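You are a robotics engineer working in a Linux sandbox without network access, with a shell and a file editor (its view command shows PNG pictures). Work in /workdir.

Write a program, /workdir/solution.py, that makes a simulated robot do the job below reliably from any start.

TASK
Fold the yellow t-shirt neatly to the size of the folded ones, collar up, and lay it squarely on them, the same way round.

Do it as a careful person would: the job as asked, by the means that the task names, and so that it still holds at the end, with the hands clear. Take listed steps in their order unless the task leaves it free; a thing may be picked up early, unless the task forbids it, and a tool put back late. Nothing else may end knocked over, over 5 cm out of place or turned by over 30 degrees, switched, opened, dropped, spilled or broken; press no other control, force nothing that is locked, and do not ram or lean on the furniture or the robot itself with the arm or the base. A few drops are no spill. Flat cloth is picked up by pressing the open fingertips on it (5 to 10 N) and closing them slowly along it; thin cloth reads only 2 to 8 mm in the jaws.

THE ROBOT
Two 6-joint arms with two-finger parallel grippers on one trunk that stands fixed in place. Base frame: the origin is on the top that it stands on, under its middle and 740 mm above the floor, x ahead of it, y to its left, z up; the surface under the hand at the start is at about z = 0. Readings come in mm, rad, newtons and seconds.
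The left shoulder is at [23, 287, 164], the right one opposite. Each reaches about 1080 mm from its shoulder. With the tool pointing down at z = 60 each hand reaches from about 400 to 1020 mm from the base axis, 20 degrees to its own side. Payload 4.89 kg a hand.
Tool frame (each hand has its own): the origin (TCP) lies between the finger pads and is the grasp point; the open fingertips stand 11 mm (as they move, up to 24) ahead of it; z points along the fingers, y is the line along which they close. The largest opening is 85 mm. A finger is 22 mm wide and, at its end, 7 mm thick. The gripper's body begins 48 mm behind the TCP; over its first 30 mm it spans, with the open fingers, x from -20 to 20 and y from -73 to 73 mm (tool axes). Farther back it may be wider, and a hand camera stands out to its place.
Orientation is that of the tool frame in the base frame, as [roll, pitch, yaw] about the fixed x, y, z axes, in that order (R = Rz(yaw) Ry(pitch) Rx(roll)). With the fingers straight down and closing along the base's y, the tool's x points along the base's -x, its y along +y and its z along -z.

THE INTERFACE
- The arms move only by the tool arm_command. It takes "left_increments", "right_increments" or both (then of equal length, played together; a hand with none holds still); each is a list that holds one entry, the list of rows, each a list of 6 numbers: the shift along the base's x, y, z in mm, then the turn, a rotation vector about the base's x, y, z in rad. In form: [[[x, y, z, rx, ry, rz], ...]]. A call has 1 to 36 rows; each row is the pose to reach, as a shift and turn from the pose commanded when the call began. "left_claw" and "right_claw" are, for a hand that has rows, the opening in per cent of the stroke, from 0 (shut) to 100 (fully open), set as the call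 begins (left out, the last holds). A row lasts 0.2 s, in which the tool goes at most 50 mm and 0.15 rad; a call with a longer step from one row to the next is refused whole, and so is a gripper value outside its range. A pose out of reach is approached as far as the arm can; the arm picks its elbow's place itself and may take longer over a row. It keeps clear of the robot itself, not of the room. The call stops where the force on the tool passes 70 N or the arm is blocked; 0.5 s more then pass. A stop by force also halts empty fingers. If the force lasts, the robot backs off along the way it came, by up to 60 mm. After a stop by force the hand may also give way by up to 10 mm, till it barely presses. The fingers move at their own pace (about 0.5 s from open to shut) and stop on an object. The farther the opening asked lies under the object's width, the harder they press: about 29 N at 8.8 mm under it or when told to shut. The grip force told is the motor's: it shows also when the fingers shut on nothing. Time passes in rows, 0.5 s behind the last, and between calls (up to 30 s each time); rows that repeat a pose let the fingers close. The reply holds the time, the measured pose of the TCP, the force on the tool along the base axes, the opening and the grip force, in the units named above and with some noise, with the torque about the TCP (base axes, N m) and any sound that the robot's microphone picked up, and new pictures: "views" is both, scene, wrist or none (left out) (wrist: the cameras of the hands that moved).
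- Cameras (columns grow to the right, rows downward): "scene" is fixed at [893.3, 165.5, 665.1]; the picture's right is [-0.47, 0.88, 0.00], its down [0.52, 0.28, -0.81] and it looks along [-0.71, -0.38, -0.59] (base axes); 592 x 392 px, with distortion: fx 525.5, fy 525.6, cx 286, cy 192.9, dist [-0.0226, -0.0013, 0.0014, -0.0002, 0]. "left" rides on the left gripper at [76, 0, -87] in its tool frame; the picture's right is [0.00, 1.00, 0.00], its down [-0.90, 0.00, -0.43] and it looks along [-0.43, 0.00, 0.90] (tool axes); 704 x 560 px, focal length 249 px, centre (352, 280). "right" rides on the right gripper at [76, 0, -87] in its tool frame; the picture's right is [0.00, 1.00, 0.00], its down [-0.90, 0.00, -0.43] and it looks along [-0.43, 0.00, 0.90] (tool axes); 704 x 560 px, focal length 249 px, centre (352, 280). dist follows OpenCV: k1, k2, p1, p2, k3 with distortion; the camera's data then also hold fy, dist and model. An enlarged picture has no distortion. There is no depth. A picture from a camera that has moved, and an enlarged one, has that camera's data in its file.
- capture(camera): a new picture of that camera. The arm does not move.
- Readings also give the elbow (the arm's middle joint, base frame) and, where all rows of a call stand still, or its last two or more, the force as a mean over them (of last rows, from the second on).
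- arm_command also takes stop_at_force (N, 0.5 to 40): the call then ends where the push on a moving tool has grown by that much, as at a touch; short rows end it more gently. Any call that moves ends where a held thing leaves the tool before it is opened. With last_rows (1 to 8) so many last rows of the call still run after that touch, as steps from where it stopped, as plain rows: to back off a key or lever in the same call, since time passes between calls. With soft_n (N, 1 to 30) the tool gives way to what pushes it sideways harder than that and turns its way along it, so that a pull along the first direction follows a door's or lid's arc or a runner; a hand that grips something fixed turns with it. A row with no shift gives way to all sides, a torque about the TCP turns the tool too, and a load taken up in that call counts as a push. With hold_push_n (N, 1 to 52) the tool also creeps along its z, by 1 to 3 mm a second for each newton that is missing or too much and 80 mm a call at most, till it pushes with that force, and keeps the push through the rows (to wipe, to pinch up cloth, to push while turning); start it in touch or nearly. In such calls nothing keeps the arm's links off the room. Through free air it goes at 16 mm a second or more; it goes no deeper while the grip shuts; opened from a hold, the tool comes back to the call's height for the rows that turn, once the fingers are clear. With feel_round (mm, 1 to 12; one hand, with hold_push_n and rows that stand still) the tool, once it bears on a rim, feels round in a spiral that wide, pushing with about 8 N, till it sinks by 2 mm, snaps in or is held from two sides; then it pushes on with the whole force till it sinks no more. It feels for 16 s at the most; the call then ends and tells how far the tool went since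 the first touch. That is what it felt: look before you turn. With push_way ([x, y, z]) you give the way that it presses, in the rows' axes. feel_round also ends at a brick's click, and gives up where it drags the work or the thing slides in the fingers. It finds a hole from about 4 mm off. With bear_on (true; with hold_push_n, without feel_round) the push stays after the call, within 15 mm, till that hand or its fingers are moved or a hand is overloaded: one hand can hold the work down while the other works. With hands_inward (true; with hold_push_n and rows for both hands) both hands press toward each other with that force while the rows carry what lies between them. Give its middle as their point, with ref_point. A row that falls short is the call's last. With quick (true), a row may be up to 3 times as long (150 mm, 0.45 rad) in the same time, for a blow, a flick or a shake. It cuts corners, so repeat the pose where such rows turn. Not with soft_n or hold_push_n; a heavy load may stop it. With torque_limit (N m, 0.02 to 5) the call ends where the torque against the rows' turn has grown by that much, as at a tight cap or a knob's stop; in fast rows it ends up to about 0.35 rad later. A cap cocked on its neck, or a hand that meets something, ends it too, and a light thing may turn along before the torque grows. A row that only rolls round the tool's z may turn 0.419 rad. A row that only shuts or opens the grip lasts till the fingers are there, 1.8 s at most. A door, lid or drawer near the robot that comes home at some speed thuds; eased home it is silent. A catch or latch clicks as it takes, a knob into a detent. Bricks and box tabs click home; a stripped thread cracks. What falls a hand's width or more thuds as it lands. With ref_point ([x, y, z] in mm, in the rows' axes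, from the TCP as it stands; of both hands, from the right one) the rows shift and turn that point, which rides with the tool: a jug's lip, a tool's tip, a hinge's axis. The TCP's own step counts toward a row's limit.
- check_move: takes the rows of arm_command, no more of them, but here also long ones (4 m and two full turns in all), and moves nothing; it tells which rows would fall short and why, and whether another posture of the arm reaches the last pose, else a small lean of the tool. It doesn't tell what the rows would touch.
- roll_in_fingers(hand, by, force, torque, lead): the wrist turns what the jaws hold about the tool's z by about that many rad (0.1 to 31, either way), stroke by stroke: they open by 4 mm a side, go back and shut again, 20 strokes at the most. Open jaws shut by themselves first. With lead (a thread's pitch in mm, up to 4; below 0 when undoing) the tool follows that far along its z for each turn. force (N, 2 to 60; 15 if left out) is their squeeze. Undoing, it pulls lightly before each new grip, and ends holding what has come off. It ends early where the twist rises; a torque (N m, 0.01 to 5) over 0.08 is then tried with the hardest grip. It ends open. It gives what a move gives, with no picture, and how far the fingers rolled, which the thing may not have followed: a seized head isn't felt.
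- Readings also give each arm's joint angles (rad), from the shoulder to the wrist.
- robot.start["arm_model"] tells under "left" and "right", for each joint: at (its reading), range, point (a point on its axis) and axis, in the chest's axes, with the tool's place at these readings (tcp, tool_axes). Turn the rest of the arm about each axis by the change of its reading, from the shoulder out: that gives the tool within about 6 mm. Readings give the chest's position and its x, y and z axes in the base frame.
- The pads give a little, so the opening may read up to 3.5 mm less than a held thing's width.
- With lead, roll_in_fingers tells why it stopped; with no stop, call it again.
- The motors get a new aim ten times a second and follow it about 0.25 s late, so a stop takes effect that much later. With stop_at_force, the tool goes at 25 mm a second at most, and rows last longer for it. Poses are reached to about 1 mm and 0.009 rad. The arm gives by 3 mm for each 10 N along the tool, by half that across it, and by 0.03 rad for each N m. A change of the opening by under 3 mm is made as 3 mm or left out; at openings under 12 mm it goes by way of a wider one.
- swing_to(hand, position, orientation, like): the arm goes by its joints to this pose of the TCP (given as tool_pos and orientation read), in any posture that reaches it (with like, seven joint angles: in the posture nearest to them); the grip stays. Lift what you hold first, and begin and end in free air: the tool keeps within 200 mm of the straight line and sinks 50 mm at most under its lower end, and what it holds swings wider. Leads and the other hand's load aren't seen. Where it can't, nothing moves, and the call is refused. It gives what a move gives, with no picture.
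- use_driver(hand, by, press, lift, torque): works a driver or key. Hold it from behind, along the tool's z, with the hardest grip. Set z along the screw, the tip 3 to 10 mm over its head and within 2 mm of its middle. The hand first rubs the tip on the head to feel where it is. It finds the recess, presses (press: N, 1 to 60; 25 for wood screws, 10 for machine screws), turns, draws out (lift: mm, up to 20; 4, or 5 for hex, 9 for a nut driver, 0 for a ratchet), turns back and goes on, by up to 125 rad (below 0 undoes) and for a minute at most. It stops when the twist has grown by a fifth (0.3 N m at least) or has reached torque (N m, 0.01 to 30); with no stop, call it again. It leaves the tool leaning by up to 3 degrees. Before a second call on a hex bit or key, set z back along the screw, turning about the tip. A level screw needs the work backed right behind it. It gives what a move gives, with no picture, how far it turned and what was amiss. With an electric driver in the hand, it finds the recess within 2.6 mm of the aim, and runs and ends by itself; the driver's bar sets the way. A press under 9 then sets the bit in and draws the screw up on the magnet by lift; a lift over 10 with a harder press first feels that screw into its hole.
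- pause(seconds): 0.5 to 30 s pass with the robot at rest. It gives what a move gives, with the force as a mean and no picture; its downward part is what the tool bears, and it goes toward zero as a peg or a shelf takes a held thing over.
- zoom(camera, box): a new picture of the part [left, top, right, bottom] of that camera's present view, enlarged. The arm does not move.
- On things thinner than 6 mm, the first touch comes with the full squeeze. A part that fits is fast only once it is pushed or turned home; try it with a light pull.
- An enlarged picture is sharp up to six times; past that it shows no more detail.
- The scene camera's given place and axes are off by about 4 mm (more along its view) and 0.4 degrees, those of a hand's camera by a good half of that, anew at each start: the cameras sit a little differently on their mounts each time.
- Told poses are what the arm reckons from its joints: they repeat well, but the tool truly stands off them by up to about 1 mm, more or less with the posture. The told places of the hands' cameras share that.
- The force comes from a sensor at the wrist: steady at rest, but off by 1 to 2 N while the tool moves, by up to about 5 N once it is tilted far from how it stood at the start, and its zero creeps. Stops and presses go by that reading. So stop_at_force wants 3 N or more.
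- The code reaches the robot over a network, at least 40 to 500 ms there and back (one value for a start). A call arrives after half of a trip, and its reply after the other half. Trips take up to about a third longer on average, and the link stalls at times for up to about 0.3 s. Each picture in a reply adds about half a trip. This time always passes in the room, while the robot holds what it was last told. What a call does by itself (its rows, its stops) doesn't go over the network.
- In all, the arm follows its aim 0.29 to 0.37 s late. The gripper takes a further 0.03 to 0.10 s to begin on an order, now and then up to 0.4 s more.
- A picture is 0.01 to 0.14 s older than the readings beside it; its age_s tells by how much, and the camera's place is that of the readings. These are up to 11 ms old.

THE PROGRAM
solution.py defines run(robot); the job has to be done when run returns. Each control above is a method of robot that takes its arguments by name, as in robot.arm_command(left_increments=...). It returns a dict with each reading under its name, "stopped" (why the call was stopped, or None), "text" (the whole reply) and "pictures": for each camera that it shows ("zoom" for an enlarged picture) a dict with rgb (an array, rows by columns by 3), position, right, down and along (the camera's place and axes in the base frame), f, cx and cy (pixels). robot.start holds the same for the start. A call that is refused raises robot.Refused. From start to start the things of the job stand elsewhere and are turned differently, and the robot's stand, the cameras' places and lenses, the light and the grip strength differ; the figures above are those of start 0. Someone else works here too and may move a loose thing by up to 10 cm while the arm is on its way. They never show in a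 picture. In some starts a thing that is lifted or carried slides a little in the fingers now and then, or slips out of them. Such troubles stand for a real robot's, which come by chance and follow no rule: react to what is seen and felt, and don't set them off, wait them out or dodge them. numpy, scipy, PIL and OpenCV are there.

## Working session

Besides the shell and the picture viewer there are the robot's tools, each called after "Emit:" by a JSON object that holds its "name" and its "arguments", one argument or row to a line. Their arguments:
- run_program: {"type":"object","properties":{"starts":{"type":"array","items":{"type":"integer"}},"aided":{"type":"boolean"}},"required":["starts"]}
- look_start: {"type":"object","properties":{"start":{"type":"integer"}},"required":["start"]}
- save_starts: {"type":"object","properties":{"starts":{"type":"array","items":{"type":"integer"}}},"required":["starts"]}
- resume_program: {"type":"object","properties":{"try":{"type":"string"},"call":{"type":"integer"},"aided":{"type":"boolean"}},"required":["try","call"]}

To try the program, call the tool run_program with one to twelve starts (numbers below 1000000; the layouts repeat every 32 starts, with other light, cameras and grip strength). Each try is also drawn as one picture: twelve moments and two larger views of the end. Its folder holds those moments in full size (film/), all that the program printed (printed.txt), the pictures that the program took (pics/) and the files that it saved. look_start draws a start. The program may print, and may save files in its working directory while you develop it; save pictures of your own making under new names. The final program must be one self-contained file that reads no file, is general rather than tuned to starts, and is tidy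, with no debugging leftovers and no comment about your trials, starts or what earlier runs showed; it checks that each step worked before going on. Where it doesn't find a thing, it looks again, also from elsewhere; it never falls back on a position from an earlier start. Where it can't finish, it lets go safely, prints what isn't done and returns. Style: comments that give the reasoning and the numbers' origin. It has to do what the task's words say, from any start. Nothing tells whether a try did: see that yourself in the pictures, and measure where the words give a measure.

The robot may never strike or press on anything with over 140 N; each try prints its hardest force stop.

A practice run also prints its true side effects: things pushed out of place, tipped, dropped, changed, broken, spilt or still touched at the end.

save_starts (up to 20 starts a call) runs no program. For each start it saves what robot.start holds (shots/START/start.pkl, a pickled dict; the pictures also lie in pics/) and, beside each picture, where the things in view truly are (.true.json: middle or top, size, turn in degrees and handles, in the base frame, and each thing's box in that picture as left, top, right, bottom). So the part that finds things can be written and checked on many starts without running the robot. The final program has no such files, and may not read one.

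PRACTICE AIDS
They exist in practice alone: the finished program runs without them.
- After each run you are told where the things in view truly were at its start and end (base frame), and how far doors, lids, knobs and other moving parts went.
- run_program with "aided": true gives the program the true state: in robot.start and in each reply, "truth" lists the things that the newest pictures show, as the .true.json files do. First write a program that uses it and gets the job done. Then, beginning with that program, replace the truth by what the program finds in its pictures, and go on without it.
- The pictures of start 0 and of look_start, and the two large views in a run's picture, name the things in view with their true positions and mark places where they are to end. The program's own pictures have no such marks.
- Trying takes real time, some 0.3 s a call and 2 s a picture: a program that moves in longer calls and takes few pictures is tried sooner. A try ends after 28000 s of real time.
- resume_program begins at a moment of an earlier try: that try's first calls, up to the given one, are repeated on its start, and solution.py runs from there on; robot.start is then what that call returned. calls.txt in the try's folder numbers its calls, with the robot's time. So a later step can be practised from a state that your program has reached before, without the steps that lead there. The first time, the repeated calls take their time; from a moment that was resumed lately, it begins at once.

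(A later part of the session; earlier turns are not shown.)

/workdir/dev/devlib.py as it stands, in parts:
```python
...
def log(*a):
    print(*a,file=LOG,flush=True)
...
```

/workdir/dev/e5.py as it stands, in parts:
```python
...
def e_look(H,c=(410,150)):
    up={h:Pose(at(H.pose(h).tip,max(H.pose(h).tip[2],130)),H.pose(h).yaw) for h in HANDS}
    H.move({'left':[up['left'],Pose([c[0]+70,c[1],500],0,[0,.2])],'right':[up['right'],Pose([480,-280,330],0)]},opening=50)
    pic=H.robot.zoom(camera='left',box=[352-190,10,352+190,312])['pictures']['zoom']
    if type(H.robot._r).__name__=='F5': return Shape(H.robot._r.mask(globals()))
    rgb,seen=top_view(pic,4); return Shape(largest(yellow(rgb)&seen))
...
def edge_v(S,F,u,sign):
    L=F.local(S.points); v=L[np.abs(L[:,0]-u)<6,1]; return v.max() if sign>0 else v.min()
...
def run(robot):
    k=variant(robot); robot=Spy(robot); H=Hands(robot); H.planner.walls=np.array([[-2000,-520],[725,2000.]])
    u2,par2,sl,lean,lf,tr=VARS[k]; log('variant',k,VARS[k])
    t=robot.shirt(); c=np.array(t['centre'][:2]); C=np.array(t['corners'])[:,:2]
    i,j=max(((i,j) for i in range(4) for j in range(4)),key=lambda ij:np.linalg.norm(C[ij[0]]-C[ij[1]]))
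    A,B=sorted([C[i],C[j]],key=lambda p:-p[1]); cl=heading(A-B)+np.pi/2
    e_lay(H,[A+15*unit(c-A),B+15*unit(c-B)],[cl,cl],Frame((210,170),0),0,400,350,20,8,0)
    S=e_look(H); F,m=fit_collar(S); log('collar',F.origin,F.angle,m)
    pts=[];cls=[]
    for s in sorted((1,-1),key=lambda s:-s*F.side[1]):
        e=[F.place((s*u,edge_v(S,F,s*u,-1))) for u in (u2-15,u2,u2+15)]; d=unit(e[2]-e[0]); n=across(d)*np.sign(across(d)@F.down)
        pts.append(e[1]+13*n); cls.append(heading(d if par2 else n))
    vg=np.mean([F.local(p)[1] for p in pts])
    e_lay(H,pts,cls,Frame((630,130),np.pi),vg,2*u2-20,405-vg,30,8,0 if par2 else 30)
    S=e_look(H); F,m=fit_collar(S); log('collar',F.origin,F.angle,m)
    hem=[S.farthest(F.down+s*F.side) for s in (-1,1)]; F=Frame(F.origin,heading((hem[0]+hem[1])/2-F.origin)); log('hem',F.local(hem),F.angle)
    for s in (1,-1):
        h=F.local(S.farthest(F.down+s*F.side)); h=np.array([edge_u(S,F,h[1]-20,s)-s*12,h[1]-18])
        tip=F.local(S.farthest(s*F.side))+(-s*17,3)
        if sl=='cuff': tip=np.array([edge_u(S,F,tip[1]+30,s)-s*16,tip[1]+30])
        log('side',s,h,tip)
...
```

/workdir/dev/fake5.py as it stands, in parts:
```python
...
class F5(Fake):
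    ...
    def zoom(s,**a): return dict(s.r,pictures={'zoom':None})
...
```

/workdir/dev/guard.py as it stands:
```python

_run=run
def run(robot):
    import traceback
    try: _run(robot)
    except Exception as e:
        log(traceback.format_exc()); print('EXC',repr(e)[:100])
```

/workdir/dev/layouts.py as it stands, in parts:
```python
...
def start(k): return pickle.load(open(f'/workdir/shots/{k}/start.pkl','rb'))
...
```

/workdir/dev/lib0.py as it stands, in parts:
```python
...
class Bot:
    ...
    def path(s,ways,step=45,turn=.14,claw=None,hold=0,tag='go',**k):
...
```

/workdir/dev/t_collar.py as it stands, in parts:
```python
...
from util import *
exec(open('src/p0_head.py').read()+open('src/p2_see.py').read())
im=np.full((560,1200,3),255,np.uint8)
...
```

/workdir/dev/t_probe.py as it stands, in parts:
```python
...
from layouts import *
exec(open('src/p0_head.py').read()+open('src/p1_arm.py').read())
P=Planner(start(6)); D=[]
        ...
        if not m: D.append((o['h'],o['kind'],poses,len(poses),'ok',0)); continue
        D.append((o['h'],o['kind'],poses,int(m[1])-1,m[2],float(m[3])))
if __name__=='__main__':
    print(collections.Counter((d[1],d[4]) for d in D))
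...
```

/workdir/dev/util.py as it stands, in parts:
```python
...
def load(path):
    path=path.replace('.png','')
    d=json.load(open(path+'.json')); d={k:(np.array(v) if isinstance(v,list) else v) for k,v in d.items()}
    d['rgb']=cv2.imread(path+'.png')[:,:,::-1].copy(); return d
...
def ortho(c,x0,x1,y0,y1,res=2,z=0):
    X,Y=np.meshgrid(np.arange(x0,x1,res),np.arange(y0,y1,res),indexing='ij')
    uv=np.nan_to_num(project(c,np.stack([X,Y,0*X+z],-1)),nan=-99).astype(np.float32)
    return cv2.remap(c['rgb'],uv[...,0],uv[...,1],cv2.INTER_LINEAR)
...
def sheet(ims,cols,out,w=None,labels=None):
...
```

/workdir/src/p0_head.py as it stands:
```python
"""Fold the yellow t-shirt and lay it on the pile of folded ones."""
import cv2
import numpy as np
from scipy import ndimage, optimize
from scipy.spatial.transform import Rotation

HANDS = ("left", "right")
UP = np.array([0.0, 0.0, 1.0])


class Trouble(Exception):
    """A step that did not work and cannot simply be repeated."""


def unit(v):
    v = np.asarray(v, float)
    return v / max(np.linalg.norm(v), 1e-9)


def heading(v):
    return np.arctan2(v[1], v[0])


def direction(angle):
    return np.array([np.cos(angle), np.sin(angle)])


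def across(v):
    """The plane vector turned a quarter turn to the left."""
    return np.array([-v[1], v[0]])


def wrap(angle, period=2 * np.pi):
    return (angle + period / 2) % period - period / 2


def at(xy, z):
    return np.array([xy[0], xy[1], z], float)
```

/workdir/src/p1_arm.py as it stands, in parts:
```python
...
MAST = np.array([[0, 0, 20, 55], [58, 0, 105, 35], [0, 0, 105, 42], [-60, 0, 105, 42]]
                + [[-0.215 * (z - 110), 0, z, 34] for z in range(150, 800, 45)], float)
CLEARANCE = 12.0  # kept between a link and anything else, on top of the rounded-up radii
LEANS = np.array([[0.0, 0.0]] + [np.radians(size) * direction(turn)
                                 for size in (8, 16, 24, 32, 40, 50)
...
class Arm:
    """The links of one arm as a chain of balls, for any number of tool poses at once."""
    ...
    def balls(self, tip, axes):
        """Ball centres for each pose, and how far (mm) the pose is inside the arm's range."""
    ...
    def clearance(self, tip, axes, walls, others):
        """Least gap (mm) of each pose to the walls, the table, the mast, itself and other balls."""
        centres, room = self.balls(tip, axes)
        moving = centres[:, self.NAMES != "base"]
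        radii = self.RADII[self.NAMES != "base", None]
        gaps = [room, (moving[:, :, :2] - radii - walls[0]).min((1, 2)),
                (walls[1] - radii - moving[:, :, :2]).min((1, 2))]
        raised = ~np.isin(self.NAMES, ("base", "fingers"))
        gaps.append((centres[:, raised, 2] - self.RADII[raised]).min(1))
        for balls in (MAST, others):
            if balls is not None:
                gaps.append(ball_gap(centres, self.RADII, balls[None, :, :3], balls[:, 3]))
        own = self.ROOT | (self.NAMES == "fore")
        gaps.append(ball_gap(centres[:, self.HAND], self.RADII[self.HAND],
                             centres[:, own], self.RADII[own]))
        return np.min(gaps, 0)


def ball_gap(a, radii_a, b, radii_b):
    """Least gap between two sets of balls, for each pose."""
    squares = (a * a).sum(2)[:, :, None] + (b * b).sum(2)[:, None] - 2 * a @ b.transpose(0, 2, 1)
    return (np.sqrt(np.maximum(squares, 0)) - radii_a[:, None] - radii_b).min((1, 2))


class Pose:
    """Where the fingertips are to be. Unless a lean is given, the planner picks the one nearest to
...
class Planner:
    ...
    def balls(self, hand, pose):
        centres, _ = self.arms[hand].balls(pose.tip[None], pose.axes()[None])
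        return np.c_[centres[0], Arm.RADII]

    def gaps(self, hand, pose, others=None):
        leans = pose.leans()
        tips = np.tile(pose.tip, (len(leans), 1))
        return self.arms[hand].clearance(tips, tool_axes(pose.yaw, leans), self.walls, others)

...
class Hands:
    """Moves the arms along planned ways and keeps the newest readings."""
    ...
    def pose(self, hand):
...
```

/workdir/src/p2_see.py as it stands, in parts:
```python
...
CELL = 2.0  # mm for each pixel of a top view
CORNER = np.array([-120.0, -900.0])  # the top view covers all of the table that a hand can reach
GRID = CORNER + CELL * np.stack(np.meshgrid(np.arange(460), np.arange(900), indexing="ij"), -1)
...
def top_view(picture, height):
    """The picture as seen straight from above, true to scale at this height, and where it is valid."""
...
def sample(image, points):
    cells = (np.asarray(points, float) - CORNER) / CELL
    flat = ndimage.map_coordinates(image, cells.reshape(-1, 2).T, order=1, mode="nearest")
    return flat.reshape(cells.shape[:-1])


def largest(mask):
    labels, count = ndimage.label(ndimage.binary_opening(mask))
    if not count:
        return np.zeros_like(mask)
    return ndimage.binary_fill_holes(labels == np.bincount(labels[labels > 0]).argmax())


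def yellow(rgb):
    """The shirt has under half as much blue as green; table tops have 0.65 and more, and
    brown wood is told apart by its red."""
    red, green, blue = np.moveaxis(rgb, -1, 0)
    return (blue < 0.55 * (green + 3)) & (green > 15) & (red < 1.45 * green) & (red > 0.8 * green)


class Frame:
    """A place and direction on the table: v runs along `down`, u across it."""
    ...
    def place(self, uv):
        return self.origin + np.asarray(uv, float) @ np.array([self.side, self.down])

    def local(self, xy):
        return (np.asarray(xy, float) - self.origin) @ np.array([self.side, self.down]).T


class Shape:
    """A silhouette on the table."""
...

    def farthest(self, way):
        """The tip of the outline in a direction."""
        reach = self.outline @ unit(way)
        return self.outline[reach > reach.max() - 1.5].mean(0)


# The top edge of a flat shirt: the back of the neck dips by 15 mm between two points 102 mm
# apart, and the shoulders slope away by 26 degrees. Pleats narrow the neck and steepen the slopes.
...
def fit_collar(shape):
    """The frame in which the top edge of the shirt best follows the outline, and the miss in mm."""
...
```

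```bash
cd /workdir; python3 - <<'E'
s=open('src/p1_arm.py').read()
s=s.replace('''        own = self.ROOT | (self.NAMES == "fore")
        gaps.append(ball_gap(centres[:, self.HAND], self.RADII[self.HAND],
                             centres[:, own], self.RADII[own]))
''','''        for outer, inner, keep in ((self.HAND | (self.NAMES == "wrist2"), self.ROOT, KEEP_OUT),
                                   (self.HAND, self.NAMES == "fore", 0)):
            gaps.append(ball_gap(centres[:, outer], self.RADII[outer],
                                 centres[:, inner], self.RADII[inner]) - keep)
''')
s=s.replace("LEANS = np.array","KEEP_OUT = 27.0  # the arm refuses to bring its hand nearer than this more to its own shoulder\nLEANS = np.array",1)
open('src/p1_arm.py','w').write(s)
E
cat > dev/t_probe2.py <<'E'
exec(open('dev/t_probe.py').read().split("if __name__")[0].replace("D.append((o['h'],o['kind'],poses,int(m[1])-1,m[2],float(m[3])))","D.append((o['h'],o['kind'],poses,int(m[1])-1,m[2],float(m[3]),int(f.split('start')[1].split('/')[0])))"))
class R: pass
rows=[]
for d in D:
    if d[4]=='ok' or d[3]<3: continue
    h,kind,poses,n,why,short,k=d
    a,b=poses[n-1],poses[n]; p=Pose(b.tip+unit(a.tip-b.tip)*min(short,10),b.yaw,b.lean)
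    r=R(); r.start=start(k); H=Hands(r); o=HANDS[1-HANDS.index(h)]; ob=H.planner.balls(o,H.pose(o))
    B=H.planner.balls(h,p); G=np.linalg.norm(B[:,None,:3]-ob[:,:3],axis=2)-ob[:,3]-B[:,3,None]; i,j=np.unravel_index(G.argmin(),G.shape)
    rows.append((why[:36],round(H.planner.gaps(h,p,ob)[0]),kind,h,p.tip.round(),round(p.yaw,1),np.round(p.lean,1),Arm.NAMES[i],Arm.NAMES[j],round(G.min())))
for w in sorted({r[0] for r in rows}):
    rr=sorted([r for r in rows if r[0]==w],key=lambda r:-r[1]); print(w,len(rr),[r[1] for r in rr[:30]])
    for r in rr[:4]: print('   ',*r[1:])
E
python3 dev/t_probe2.py
```

```text
joint 1 at its end (1 is at the shou 4 [4, -6, -23, -23]
    4 base right [  57. -524.  420.] -2.1 [ 0.2 -0.2] elbow jaws 423
    -6 base left [ 81. 597. 420.] 0.5 [ 0.1 -0.3] elbow jaws 399
    -23 base left [ 51. 634. 420.] 0.0 [0.3 0. ] elbow jaws 531
    -23 base left [113. 499. 420.] 0.3 [-0.2 -0.2] elbow jaws 536
joint 6 at its end (1 is at the shou 18 [-40, -41, -41, -41, -41, -42, -42, -42, -43, -44, -44, -45, -45, -45, -45, -47, -49, -59]
    -40 base right [ 189. -507.  100.] 1.7 [0.3 0.1] elbow elbow 281
    -41 base left [320. 473.  50.] -1.9 [-0.2 -0.2] elbow elbow 253
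    -41 mast right [127.  24. 420.] -2.0 [-0.  0.] camera elbow 82
    -41 mast left [127.  -1. 200.] 2.0 [ 0. -0.] camera upper 163
the arm can't take that pose from th 40 [-21, -23, -23, -24, -24, -24, -25, -25, -25, -25, -25, -25, -25, -25, -25, -25, -25, -25, -25, -25, -25, -25, -25, -25, -25, -25, -25, -25, -25, -25]
    -21 base left [196. 394. 420.] 1.1 [-0. -0.] elbow elbow 172
    -23 base left [158. 326. 420.] 1.7 [-0.  0.] elbow upper 300
    -23 base left [187. 468. 420.] 2.0 [-0.  0.] elbow camera 32
    -24 base right [ 121. -318.  420.] -1.7 [0.2 0.2] elbow elbow 200
the arm would meet the other arm 5 [33, 15, 14, 13, 11]
    33 mast right [320. 154. 300.] 1.3 [-0.5 -0.4] wrist2 elbow 33
    15 mast right [252. 278.  50.] -0.7 [0. 0.] camera shoulder 15
    14 mast right [250. 199.   5.] -0.6 [-0.  0.] camera shoulder 14
    13 mast right [226. 280. 100.] -0.2 [-0.1  0.3] camera upper 13
the arm would meet the robot's body 209 [17, 13, 13, 13, 13, 13, 11, 9, 7, 7, 7, 6, 6, 5, 5, 5, 5, 5, 4, 4, 4, 4, 3, 3, 3, 3, 3, 3, 3, 3]
    17 base right [ 122. -545.    5.] 0.3 [0.6 0.1] elbow elbow 496
    13 base left [166. 274. 200.] 1.5 [-0.  0.] camera camera 404
    13 base left [220. 338. 200.] 2.0 [-0.  0.] camera camera 177
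    13 base left [ 47. 599. 200.] 1.5 [ 0. -0.] elbow jaws 379
```

```bash
cd /workdir; python3 - <<'E'
s=open('src/p1_arm.py').read()
s=s.replace("KEEP_OUT = 27.0  # the arm refuses to bring its hand nearer than this more to its own shoulder","# The robot itself stops short of its own shoulder and of the other arm by so much more.\nOWN_MARGIN, OTHER_MARGIN = 32.0, 12.0")
s=s.replace("self.ROOT, KEEP_OUT)","self.ROOT, OWN_MARGIN)")
s=s.replace('''        for balls in (MAST, others):
            if balls is not None:
                gaps.append(ball_gap(centres, self.RADII, balls[None, :, :3], balls[:, 3]))
''','''        for balls, keep in ((MAST, 0), (others, OTHER_MARGIN)):
            if balls is not None:
                gaps.append(ball_gap(centres, self.RADII, balls[None, :, :3], balls[:, 3]) - keep)
''')
open('src/p1_arm.py','w').write(s)
s=open('src/p2_see.py').read()
s=s[:s.index('# The top edge of a flat shirt')]
s=s.replace('''    def farthest(self, way):''','''    def outward(self, points):
        """The outline's outward normal at or near these points."""
        slope = np.stack([sample(self.depth, points - step) - sample(self.depth, points + step)
                          for step in 4 * np.eye(2)], -1)
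        return slope / np.maximum(np.linalg.norm(slope, axis=-1, keepdims=True), 1e-6)

    def farthest(self, way):''')
s+='''# Half the outline of the shirt lying flat, in mm: u across, v down from the neck points. It runs
# from the back of the neck over the shoulder, round the sleeve and down the side to the hem.
HALF_PATTERN = np.array([[0, 15], [20, 13], [38, 7], [51, 0], [62, 9], [142, 48], [246, 124],
                         [186, 203], [152, 187], [153, 405], [0, 405]], float)
PATTERN = np.r_[HALF_PATTERN, HALF_PATTERN[-2::-1] * (-1, 1)]


def spaced(line, step):
    """Points at even steps along a line, and the normals to its right."""
    run = np.r_[0, np.cumsum(np.linalg.norm(np.diff(line, axis=0), axis=1))]
    marks = np.arange(step / 2, run[-1], step)
    points, ahead, behind = (np.stack([np.interp(marks + d, run, c) for c in line.T], 1)
                             for d in (0, 3, -3))
    along = ahead - behind
    return points, -across(along.T).T / np.linalg.norm(along, axis=1, keepdims=True)


EDGE_STEP = 7.0
EDGE, EDGE_NORMALS = spaced(PATTERN, EDGE_STEP)
# Any fold makes a straight edge too, so the straight sides and the hem count for less.
EDGE_WEIGHTS = np.where(EDGE[:, 1] > 230, 0.5, 1.0)


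class Fit:
    """The pattern laid over a silhouette, and the parts of its edge that the outline follows."""

    def __init__(self, shape, frame):
        self.shape = shape
        for tolerance in (8.0, 5.0, 4.0, 4.0):
            self.frame = frame
            points = frame.place(EDGE)
            depth, outward = sample(shape.depth, points), shape.outward(points)
            facing = (outward * (frame.place(EDGE_NORMALS) - frame.origin)).sum(1)
            self.match = np.exp(-(depth / tolerance) ** 2) * (facing > 0.85)
            # One Gauss-Newton step for shift and turn; the small diagonal holds what nothing fixes.
            centre = frame.place((0, 150))
            jacobian = np.c_[outward, (across((points - centre).T).T * outward).sum(1) / 200]
            weighted = jacobian.T * self.match
            step = np.linalg.solve(weighted @ jacobian + 0.5 * np.eye(3), weighted @ depth)
            angle = frame.angle + step[2] / 200
            frame = Frame(centre + step[:2] - 150 * direction(angle), angle)
        pattern = PATTERN.astype(np.float32)
        spots = self.frame.local(shape.points[::25])
        self.outside = shape.area * np.mean(
            [cv2.pointPolygonTest(pattern, tuple(spot), True) < -10 for spot in spots])
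        self.score = EDGE_STEP * (self.match * EDGE_WEIGHTS).sum() - self.outside / 150

    def follows(self, uv, within):
        """The share of the pattern's edge near a point that is found in the outline."""
        return self.match[np.linalg.norm(EDGE - uv, axis=1) < within].mean()


def fit_shirt(shape):
    """The best place for the pattern. Each pair of edge points that face the same way votes."""
    rim = shape.outline[::3]
    rim_normals, peaks = shape.outward(rim), []
    for angle in np.radians(np.arange(0, 360, 3)):
        frame = Frame((0, 0), angle)
        i, k = np.nonzero(frame.place(EDGE_NORMALS) @ rim_normals.T > 0.96)
        cells = ((rim[k] - frame.place(EDGE[i] - (0, 150)) - shape.centre) / 5 + 50).astype(int)
        near = ((cells >= 0) & (cells < 100)).all(1)
        votes = np.bincount(cells[near] @ (100, 1), EDGE_WEIGHTS[i][near], 10000).reshape(100, 100)
        votes = cv2.GaussianBlur(votes, (0, 0), 0.8)
        cell = np.array(np.unravel_index(votes.argmax(), votes.shape))
        peaks.append((votes.max(), shape.centre + 5 * (cell - 49.5) - 150 * frame.down, angle))
    peaks.sort(key=lambda peak: -peak[0])
    return max((Fit(shape, Frame(*peak[1:])) for peak in peaks[:30]), key=lambda fit: fit.score)


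'''
open('src/p2_see.py','w').write(s)
E
cat > dev/t_fit.py <<'E'
import sys,time; sys.path.insert(0,'dev')
from util import *
exec(open('src/p0_head.py').read()+open('src/p2_see.py').read())
ims=[];lab=[]
for p in sorted(sum((glob.glob(a) for a in sys.argv[1:]),[])):
    c=load(p); t=time.time(); rgb,seen=top_view(c,4); s=Shape(largest(yellow(rgb)&seen))
    if s.area<50000: continue
    f=fit_shirt(s); im=np.clip(rgb*1.3,0,255).astype(np.uint8)
    for q,m in zip((f.frame.place(EDGE)-CORNER)/CELL,f.match): cv2.circle(im,(int(q[1]),int(q[0])),1,(0,0,255) if m>.5 else (255,0,0),-1)
    a=((s.centre-CORNER)/CELL).astype(int); ims.append(np.pad(im,((140,140),(140,140),(0,0)))[a[0]:a[0]+280,a[1]:a[1]+280]); lab.append(f"{p.split('start')[1].split('/')[0]} s{f.score:.0f} o{f.outside/1e3:.0f} t{time.time()-t:.1f}")
sheet(ims,8,'tmp/a.png',w=230,labels=lab)
E
python3 dev/t_fit.py 'runs/009*/pics/*zoom.png' 'runs/010*/pics/*zoom.png'
```

```text
(no output)
```

View /workdir/tmp/a.png

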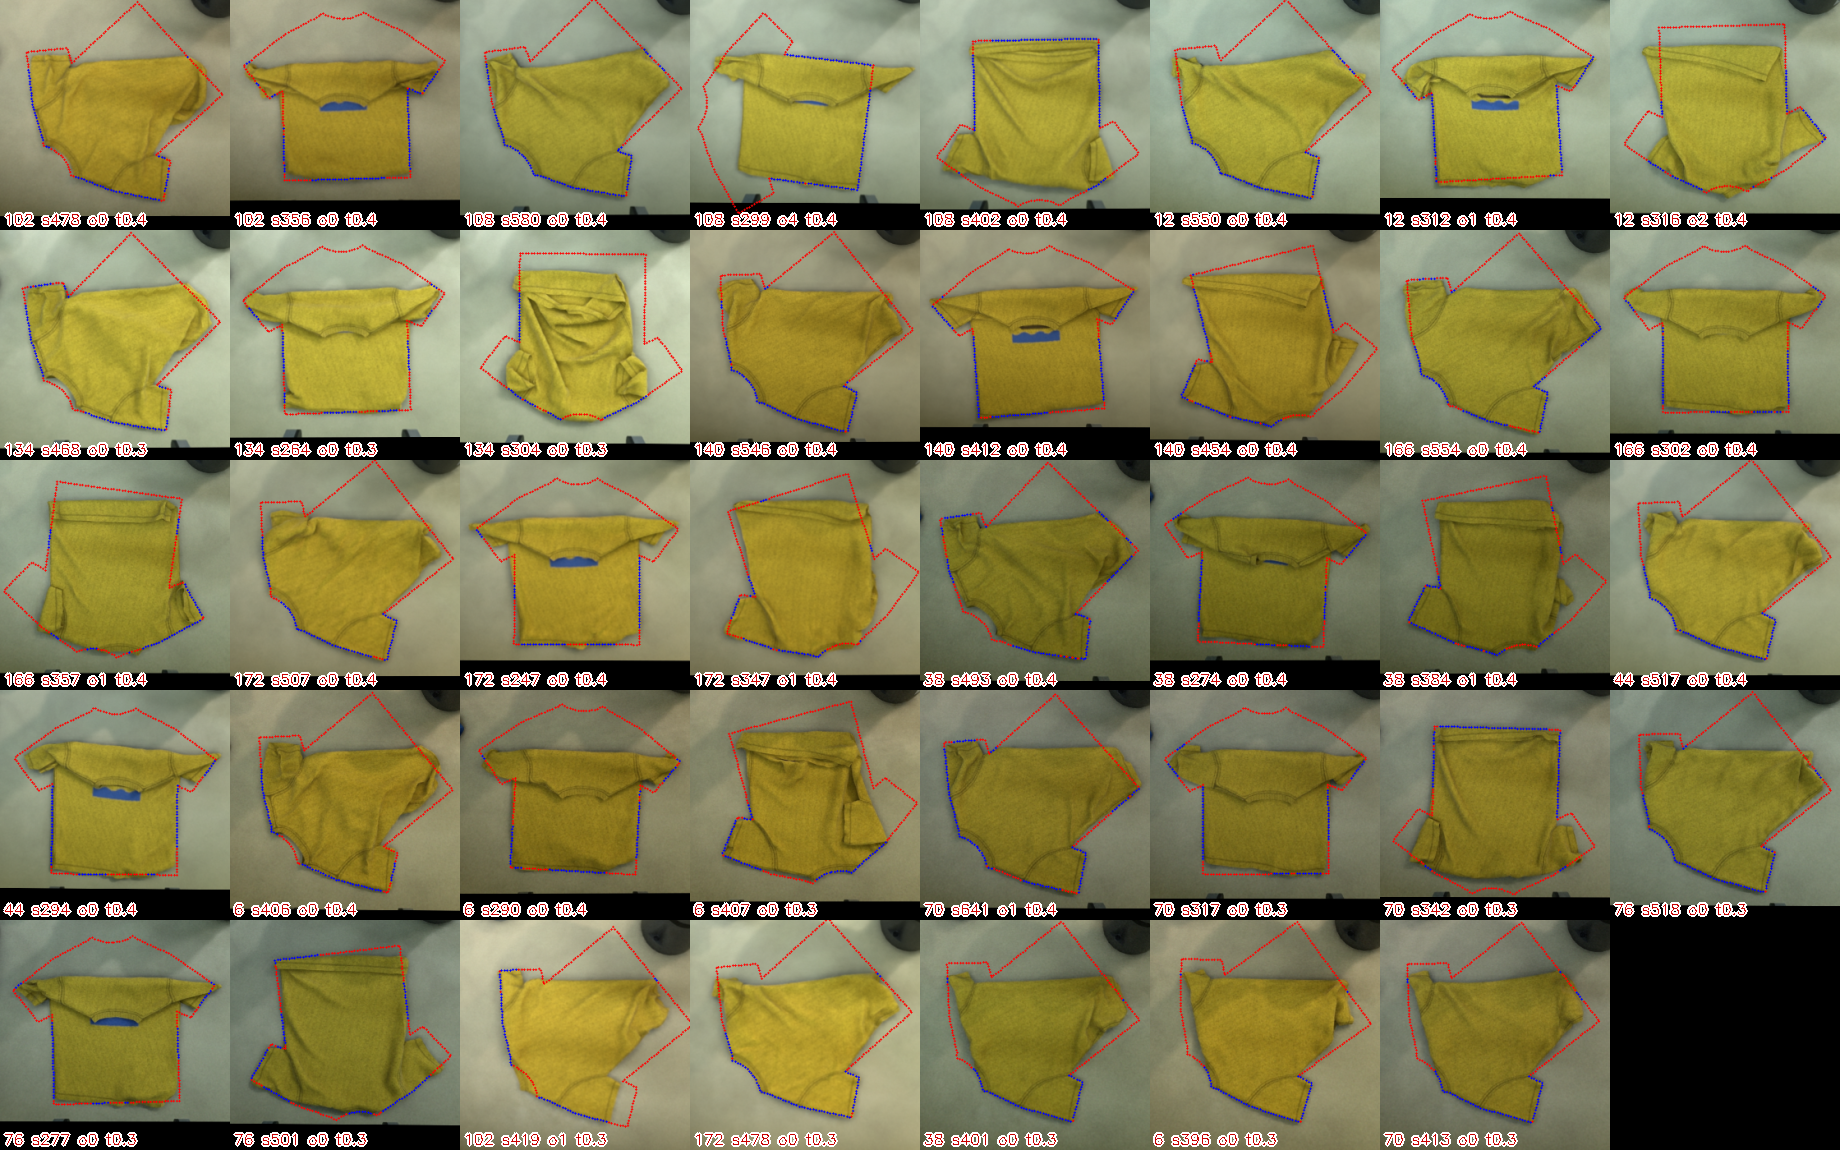

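```bash
cd /workdir; python3 - <<'E'
s=open('dev/e5.py').read()
s=s.replace("Frame((210,170),0),0,400,350,20,8,0)","Frame((260,150),0),0,400,340,10,8,0)")
s=s.replace('''    S=e_look(H); F,m=fit_collar(S); log('collar',F.origin,F.angle,m)
    pts=[]''','''    S=e_look(H); f=fit_shirt(S); F=f.frame; log('fit',F.origin,F.angle,f.score)
    pts=[]''')
s=s.replace('''        e=[F.place((s*u,edge_v(S,F,s*u,-1))) for u in (u2-15,u2,u2+15)]; d=unit(e[2]-e[0]); n=across(d)*np.sign(across(d)@F.down)
        pts.append(e[1]+13*n); cls.append(heading(d if par2 else n))
    vg=np.mean([F.local(p)[1] for p in pts])''','''        vg=np.interp(u2,[62,142,246],[9,48,124]); q=F.place((s*u2,vg)); dist=np.linalg.norm(S.outline-q,axis=1); e=S.outline[dist.argmin()]
        n=-unit(S.outward(S.outline[np.linalg.norm(S.outline-e,axis=1)<15]).mean(0))
        pts.append(e+13*n); cls.append(heading(across(n) if par2 else n))
    vg+=12''')
s=s.replace('''    S=e_look(H); F,m=fit_collar(S); log('collar',F.origin,F.angle,m)
    hem=[S.farthest(F.down+s*F.side) for s in (-1,1)]; F=Frame(F.origin,heading((hem[0]+hem[1])/2-F.origin)); log('hem',F.local(hem),F.angle)''','''    S=e_look(H); f=fit_shirt(S); F=f.frame; log('fit',F.origin,F.angle,f.score)''')
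open('dev/e5.py','w').write(s)
E
python3 dev/build.py src/p0_head.py src/p1_arm.py src/p2_see.py dev/devlib.py dev/e5.py; python3 dev/fake5.py 6 12 38 44 70 76 102 108 134 140 166 172
```

```text
built 623 lines
6 3.7 ['18 strain 0.0', '21 strain 0.14', '22 strain 0.19', '20 strain 0.21', '18 strain 0.33', '21 strain 0.8']
12 3.7 ['9 strain 0.7', '21 strain 0.14', '22 strain 0.19', '19 strain 0.21', '18 strain 0.49', '19 strain 1.03']
38 4.6 ['18 strain 0.0', '18 strain 0.28', '32 strain 0.0', '19 strain 0.21', '18 strain 0.33', '18 strain 0.0']
44 3.7 ['9 strain 0.7', '18 strain 0.28', '33 strain 0.0', '20 strain 0.21', '22 strain 0.35', '19 strain 1.03']
70 3.4 ['18 strain 0.0', '23 strain 0.0', '22 strain 0.19', '20 strain 0.21', '22 strain 0.33', '20 strain 0.8']
76 4.2 ['9 strain 0.7', '19 strain 0.87', '22 strain 0.19', '19 strain 0.21', '22 strain 0.35', '18 strain 0.0']
102 3.8 ['18 strain 0.0', '20 strain 0.14', '32 strain 0.0', '19 strain 0.21', '22 strain 0.35', '21 strain 0.8']
108 4.0 ['9 strain 0.7', '20 strain 0.14', '22 strain 0.19', '20 strain 0.21', '18 strain 0.33', '18 strain 0.0']
134 2.6 ['18 strain 0.0', '18 strain 0.28', '22 strain 0.19', '20 strain 0.21', '22 strain 0.33', '16 strain 1.08']
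140 3.4 ['9 strain 0.7', '18 strain 0.28', '22 strain 0.19', '19 strain 0.21', '18 strain 0.49', '18 strain 0.0']
166 2.6 ['18 strain 0.0', '20 strain 0.14', '22 strain 0.19', '19 strain 0.21', '18 strain 0.33', '19 strain 1.03']
172 2.8 ['9 strain 0.7', '18 strain 0.28', '33 strain 0.0', '20 strain 0.21', '18 strain 0.49', '19 strain 1.03']
```

```bash
cd /workdir; python3 dev/build.py src/p0_head.py src/p1_arm.py src/p2_see.py dev/devlib.py dev/e5.py dev/guard.py
```

```text
built 630 lines
```

Emit:
{"name": "run_program", "arguments": {
  "starts": [6,12,38,44,70,76,102,108,134,140,166,172],
  "aided": true
}}

```text
start 6: the program ran to its end; ended at 142 s after 54 calls; force stops 0; side effects: none; picture: runs/013_start6/film.png
truly, at the start (base frame, mm): yellow t-shirt middle [217.0, 48.0, 26.0], its own corners (two of the hem, then the upper outer ends) [[232.0, 36.0, 1.0], [219.0, 102.0, 1.0], [211.0, 143.0, 5.0], [255.0, -43.0, 1.0]], the middle of its top edge [256.0, 157.0, 1.0], 24% lying open; folded teal t-shirt middle [256.0, -247.0, 31.0], turned -121.0 degrees; folded blue t-shirt middle [264.0, -244.0, 10.0], turned -123.0 degrees
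truly, at the end (base frame, mm): yellow t-shirt middle [189.0, -225.0, 54.0], its own corners (two of the hem, then the upper outer ends) [[291.0, -256.0, 50.0], [222.0, -336.0, 49.0], [212.0, -215.0, 47.0], [254.0, -127.0, 42.0]], the middle of its top edge [253.0, -304.0, 96.0], 25% lying open; folded teal t-shirt middle [256.0, -247.0, 31.0], turned -121.0 degrees; folded blue t-shirt middle [264.0, -244.0, 10.0], turned -123.0 degrees

start 12: the program ran to its end; ended at 151 s after 53 calls; force stops 0; side effects: child tee is still touched; picture: runs/013_start12/film.png
truly, at the start (base frame, mm): yellow t-shirt middle [203.0, 63.0, 26.0], its own corners (two of the hem, then the upper outer ends) [[221.0, 58.0, 1.0], [184.0, 113.0, 1.0], [161.0, 148.0, 5.0], [273.0, -7.0, 1.0]], the middle of its top edge [197.0, 178.0, 1.0], 24% lying open
truly, at the end (base frame, mm): yellow t-shirt middle [123.0, -239.0, 38.0], its own corners (two of the hem, then the upper outer ends) [[244.0, -221.0, 48.0], [210.0, -335.0, 55.0], [107.0, -289.0, 20.0], [157.0, -142.0, 53.0]], the middle of its top edge [198.0, -289.0, 70.0], 24% lying open; folded teal t-shirt middle [239.0, -245.0, 31.0], turned -101.0 degrees; folded blue t-shirt middle [248.0, -247.0, 10.0], turned -103.0 degrees

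start 38: the program ran to its end; ended at 157 s after 53 calls; force stops 0; side effects: none; picture: runs/013_start38/film.png
truly, at the start (base frame, mm): yellow t-shirt middle [217.0, 48.0, 26.0], its own corners (two of the hem, then the upper outer ends) [[232.0, 36.0, 1.0], [219.0, 102.0, 1.0], [211.0, 143.0, 5.0], [255.0, -43.0, 1.0]], the middle of its top edge [256.0, 157.0, 1.0], 24% lying open; folded teal t-shirt middle [256.0, -247.0, 31.0], turned -121.0 degrees
truly, at the end (base frame, mm): yellow t-shirt middle [469.0, 139.0, 15.0], its own corners (two of the hem, then the upper outer ends) [[397.0, 71.0, 4.0], [376.0, 206.0, 6.0], [473.0, 94.0, 8.0], [470.0, 140.0, 16.0]], the middle of its top edge [361.0, 156.0, 20.0], 27% lying open; folded teal t-shirt middle [256.0, -247.0, 31.0], turned -121.0 degrees; folded blue t-shirt middle [264.0, -244.0, 10.0], turned -123.0 degrees

start 44: the program ran to its end; ended at 144 s after 53 calls; force stops 0; side effects: none; picture: runs/013_start44/film.png
truly, at the start (base frame, mm): yellow t-shirt middle [203.0, 63.0, 26.0], its own corners (two of the hem, then the upper outer ends) [[221.0, 58.0, 1.0], [184.0, 113.0, 1.0], [161.0, 148.0, 5.0], [273.0, -7.0, 1.0]], the middle of its top edge [197.0, 178.0, 1.0], 24% lying open
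truly, at the end (base frame, mm): yellow t-shirt middle [169.0, -245.0, 64.0], its own corners (two of the hem, then the upper outer ends) [[275.0, -215.0, 65.0], [271.0, -324.0, 44.0], [142.0, -249.0, 58.0], [168.0, -288.0, 64.0]], the middle of its top edge [251.0, -286.0, 76.0], 21% lying open; folded teal t-shirt middle [229.0, -243.0, 31.0], turned -100.0 degrees; folded blue t-shirt middle [239.0, -246.0, 10.0], turned -102.0 degrees

start 70: the program ran to its end; ended at 155 s after 53 calls; force stops 0; side effects: none; picture: runs/013_start70/film.png
truly, at the start (base frame, mm): yellow t-shirt middle [217.0, 48.0, 26.0], its own corners (two of the hem, then the upper outer ends) [[232.0, 36.0, 1.0], [219.0, 102.0, 1.0], [211.0, 143.0, 5.0], [255.0, -43.0, 1.0]], the middle of its top edge [256.0, 157.0, 1.0], 24% lying open; folded teal t-shirt middle [256.0, -247.0, 31.0], turned -121.0 degrees; folded blue t-shirt middle [264.0, -244.0, 10.0], turned -123.0 degrees
truly, at the end (base frame, mm): yellow t-shirt middle [223.0, -255.0, 60.0], its own corners (two of the hem, then the upper outer ends) [[277.0, -215.0, 43.0], [217.0, -318.0, 43.0], [225.0, -223.0, 55.0], [350.0, -289.0, 49.0]], the middle of its top edge [298.0, -311.0, 91.0], 25% lying open; folded teal t-shirt middle [256.0, -247.0, 31.0], turned -121.0 degrees; folded blue t-shirt middle [264.0, -244.0, 10.0], turned -123.0 degrees

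start 76: the program ran to its end; ended at 155 s after 52 calls; force stops 0; side effects: none; picture: runs/013_start76/film.png
truly, at the start (base frame, mm): yellow t-shirt middle [203.0, 63.0, 26.0], its own corners (two of the hem, then the upper outer ends) [[221.0, 58.0, 1.0], [184.0, 113.0, 1.0], [161.0, 148.0, 5.0], [273.0, -7.0, 1.0]], the middle of its top edge [197.0, 178.0, 1.0], 24% lying open
truly, at the end (base frame, mm): yellow t-shirt middle [469.0, 160.0, 16.0], its own corners (two of the hem, then the upper outer ends) [[398.0, 115.0, 17.0], [354.0, 194.0, 8.0], [462.0, 248.0, 10.0], [504.0, 76.0, 3.0]], the middle of its top edge [363.0, 171.0, 6.0], 29% lying open; folded teal t-shirt middle [229.0, -243.0, 31.0], turned -100.0 degrees; folded blue t-shirt middle [239.0, -246.0, 10.0], turned -102.0 degrees

start 102: the program ran to its end; ended at 144 s after 53 calls; force stops 0; side effects: none; picture: runs/013_start102/film.png
truly, at the start (base frame, mm): yellow t-shirt middle [217.0, 49.0, 26.0], its own corners (two of the hem, then the upper outer ends) [[232.0, 36.0, 1.0], [219.0, 102.0, 1.0], [211.0, 143.0, 5.0], [255.0, -43.0, 1.0]], the middle of its top edge [256.0, 157.0, 1.0], 24% lying open; folded teal t-shirt middle [256.0, -247.0, 31.0], turned -120.0 degrees; folded blue t-shirt middle [264.0, -244.0, 10.0], turned -123.0 degrees
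truly, at the end (base frame, mm): yellow t-shirt middle [230.0, -237.0, 63.0], its own corners (two of the hem, then the upper outer ends) [[353.0, -278.0, 59.0], [287.0, -329.0, 50.0], [170.0, -245.0, 73.0], [260.0, -177.0, 42.0]], the middle of its top edge [293.0, -312.0, 100.0], 23% lying open; folded teal t-shirt middle [256.0, -247.0, 31.0], turned -120.0 degrees; folded blue t-shirt middle [264.0, -244.0, 10.0], turned -123.0 degrees

start 108: the program ran to its end; ended at 152 s after 52 calls; force stops 0; side effects: none; picture: runs/013_start108/film.png
truly, at the start (base frame, mm): yellow t-shirt middle [203.0, 63.0, 26.0], its own corners (two of the hem, then the upper outer ends) [[221.0, 58.0, 1.0], [184.0, 113.0, 1.0], [161.0, 148.0, 5.0], [273.0, -7.0, 1.0]], the middle of its top edge [197.0, 178.0, 1.0], 24% lying open
truly, at the end (base frame, mm): yellow t-shirt middle [466.0, 145.0, 16.0], its own corners (two of the hem, then the upper outer ends) [[397.0, 94.0, 8.0], [387.0, 205.0, 2.0], [476.0, 128.0, 5.0], [432.0, 170.0, 24.0]], the middle of its top edge [348.0, 166.0, 2.0], 27% lying open; folded teal t-shirt middle [229.0, -243.0, 31.0], turned -100.0 degrees; folded blue t-shirt middle [239.0, -246.0, 10.0], turned -102.0 degrees

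start 134: the program ran to its end; ended at 144 s after 53 calls; force stops 0; side effects: none; picture: runs/013_start134/film.png
truly, at the start (base frame, mm): yellow t-shirt middle [217.0, 49.0, 26.0], its own corners (two of the hem, then the upper outer ends) [[232.0, 36.0, 1.0], [219.0, 102.0, 1.0], [211.0, 143.0, 5.0], [255.0, -43.0, 1.0]], the middle of its top edge [256.0, 157.0, 1.0], 24% lying open; folded teal t-shirt middle [256.0, -247.0, 31.0], turned -120.0 degrees; folded blue t-shirt middle [264.0, -244.0, 10.0], turned -123.0 degrees
truly, at the end (base frame, mm): yellow t-shirt middle [237.0, -245.0, 60.0], its own corners (two of the hem, then the upper outer ends) [[201.0, -276.0, 43.0], [260.0, -376.0, 12.0], [279.0, -228.0, 55.0], [268.0, -239.0, 67.0]], the middle of its top edge [338.0, -300.0, 51.0], 26% lying open; folded teal t-shirt middle [256.0, -247.0, 31.0], turned -120.0 degrees; folded blue t-shirt middle [264.0, -244.0, 10.0], turned -123.0 degrees

start 140: the program ran to its end; ended at 144 s after 52 calls; force stops 0; side effects: none; picture: runs/013_start140/film.png
truly, at the start (base frame, mm): yellow t-shirt middle [203.0, 63.0, 26.0], its own corners (two of the hem, then the upper outer ends) [[221.0, 58.0, 1.0], [184.0, 113.0, 1.0], [161.0, 148.0, 5.0], [273.0, -7.0, 1.0]], the middle of its top edge [197.0, 178.0, 1.0], 24% lying open; folded blue t-shirt middle [239.0, -246.0, 10.0], turned -102.0 degrees
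truly, at the end (base frame, mm): yellow t-shirt middle [484.0, 135.0, 18.0], its own corners (two of the hem, then the upper outer ends) [[389.0, 67.0, 4.0], [400.0, 231.0, 5.0], [464.0, 163.0, 12.0], [513.0, 85.0, 15.0]], the middle of its top edge [388.0, 111.0, 8.0], 24% lying open; folded teal t-shirt middle [229.0, -243.0, 31.0], turned -100.0 degrees; folded blue t-shirt middle [239.0, -246.0, 10.0], turned -102.0 degrees

start 166: the program ran to its end; ended at 137 s after 53 calls; force stops 0; side effects: none; picture: runs/013_start166/film.png
truly, at the start (base frame, mm): yellow t-shirt middle [217.0, 48.0, 26.0], its own corners (two of the hem, then the upper outer ends) [[232.0, 36.0, 1.0], [219.0, 102.0, 1.0], [211.0, 143.0, 5.0], [255.0, -43.0, 1.0]], the middle of its top edge [256.0, 157.0, 1.0], 24% lying open
truly, at the end (base frame, mm): yellow t-shirt middle [249.0, -252.0, 62.0], its own corners (two of the hem, then the upper outer ends) [[293.0, -250.0, 52.0], [242.0, -367.0, 2.0], [350.0, -353.0, 31.0], [358.0, -200.0, 49.0]], the middle of its top edge [261.0, -275.0, 43.0], 26% lying open; folded teal t-shirt middle [256.0, -247.0, 31.0], turned -121.0 degrees; folded blue t-shirt middle [264.0, -244.0, 10.0], turned -123.0 degrees

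start 172: the program ran to its end; ended at 166 s after 54 calls; force stops 0; side effects: child tee is still touched; picture: runs/013_start172/film.png
truly, at the start (base frame, mm): yellow t-shirt middle [203.0, 63.0, 26.0], its own corners (two of the hem, then the upper outer ends) [[221.0, 58.0, 1.0], [184.0, 113.0, 1.0], [161.0, 148.0, 5.0], [273.0, -7.0, 1.0]], the middle of its top edge [197.0, 178.0, 1.0], 24% lying open; folded teal t-shirt middle [229.0, -243.0, 31.0], turned -100.0 degrees; folded blue t-shirt middle [239.0, -246.0, 10.0], turned -102.0 degrees
truly, at the end (base frame, mm): yellow t-shirt middle [154.0, -246.0, 64.0], its own corners (two of the hem, then the upper outer ends) [[252.0, -218.0, 43.0], [187.0, -317.0, 54.0], [152.0, -170.0, 53.0], [110.0, -264.0, 62.0]], the middle of its top edge [213.0, -298.0, 58.0], 16% lying open; folded teal t-shirt middle [231.0, -244.0, 31.0], turned -100.0 degrees; folded blue t-shirt middle [241.0, -246.0, 10.0], turned -103.0 degrees
```

```bash
cd /workdir; cat > dev/mont.py <<'E'
import sys; sys.path.insert(0,'dev')
from util import *
exec(open('src/p0_head.py').read()+open('src/p2_see.py').read())
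def tile(p,half=140,z=4):
    c=load(p); rgb,seen=top_view(c,z); m=largest(yellow(rgb)&seen); ce=GRID[m].mean(0) if m.any() else GRID[seen].mean(0)
    g=190/max(np.percentile(rgb[m][:,0],90),1) if m.any() else 1
    return np.clip(ortho(c,ce[0]-2*half,ce[0]+2*half,ce[1]-2*half,ce[1]+2*half,res=1.5,z=z)*g,0,255).astype(np.uint8)
if __name__=='__main__':
    run=sys.argv[1]; ks=sys.argv[2].split(','); n=int(sys.argv[3]); ims=[];lab=[]
    for k in ks:
        ps=sorted(glob.glob(f'runs/{run}_start{k}/pics/*zoom.png'))[-n:]
        for i in range(n):
            ims.append(tile(ps[i]) if i<len(ps) else np.zeros((9,9,3),np.uint8)); lab.append(k)
    sheet(ims,n,'tmp/a.png',w=int(sys.argv[4]) if len(sys.argv)>4 else 280,labels=lab)
E
python3 dev/mont.py 013 6,12,38,44,70,76 6
```

```text
(no output)
```

View /workdir/tmp/a.png

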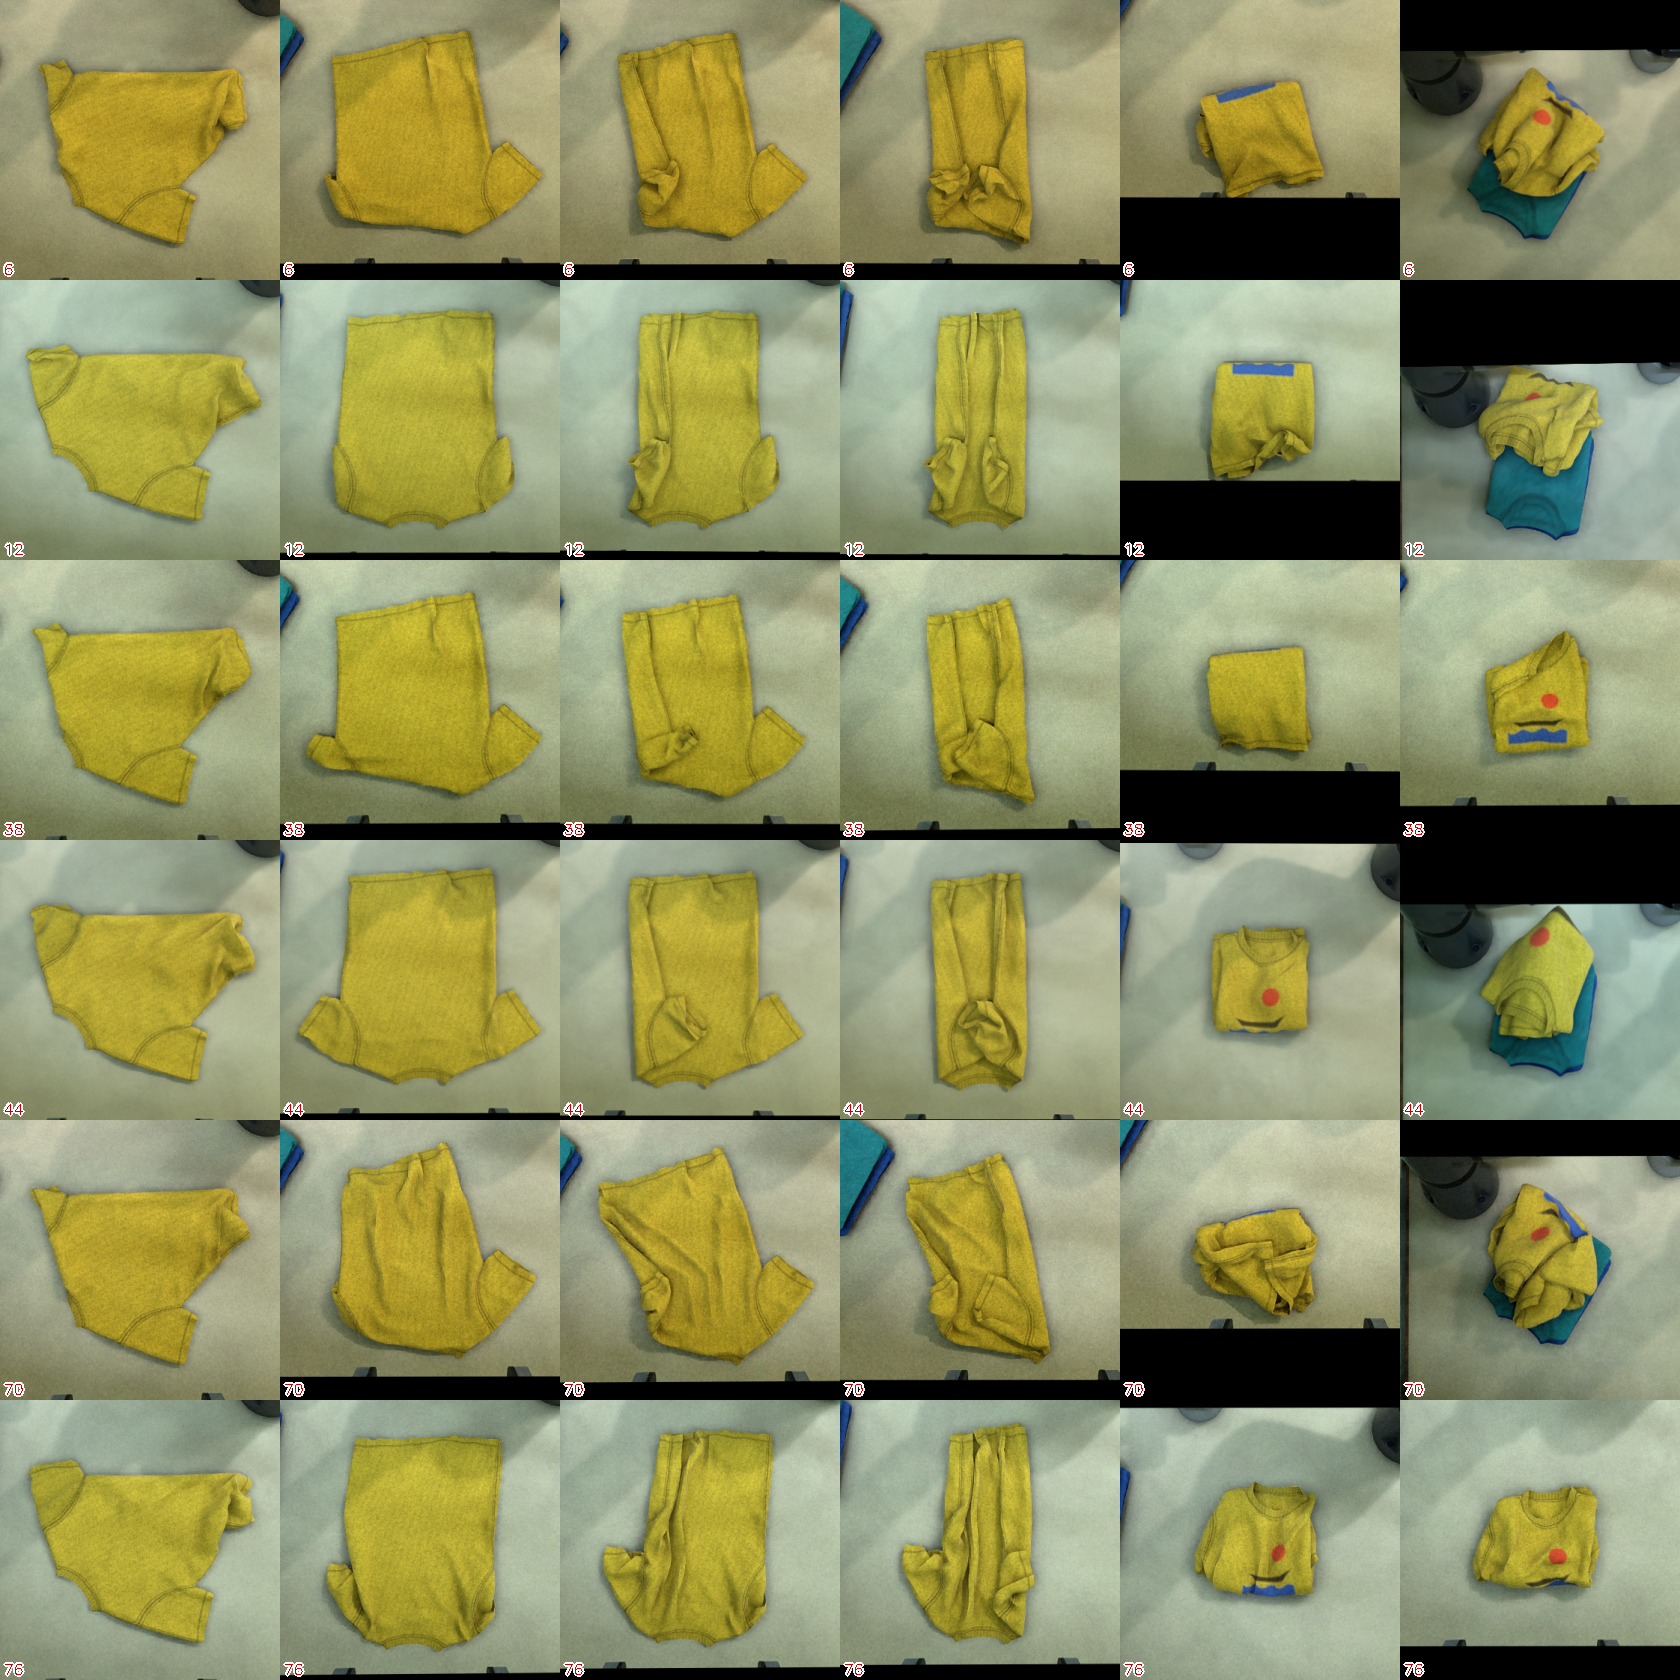

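```bash
cd /workdir; python3 dev/mont.py 013 102,108,134,140,166,172 6
```

```text
(no output)
```

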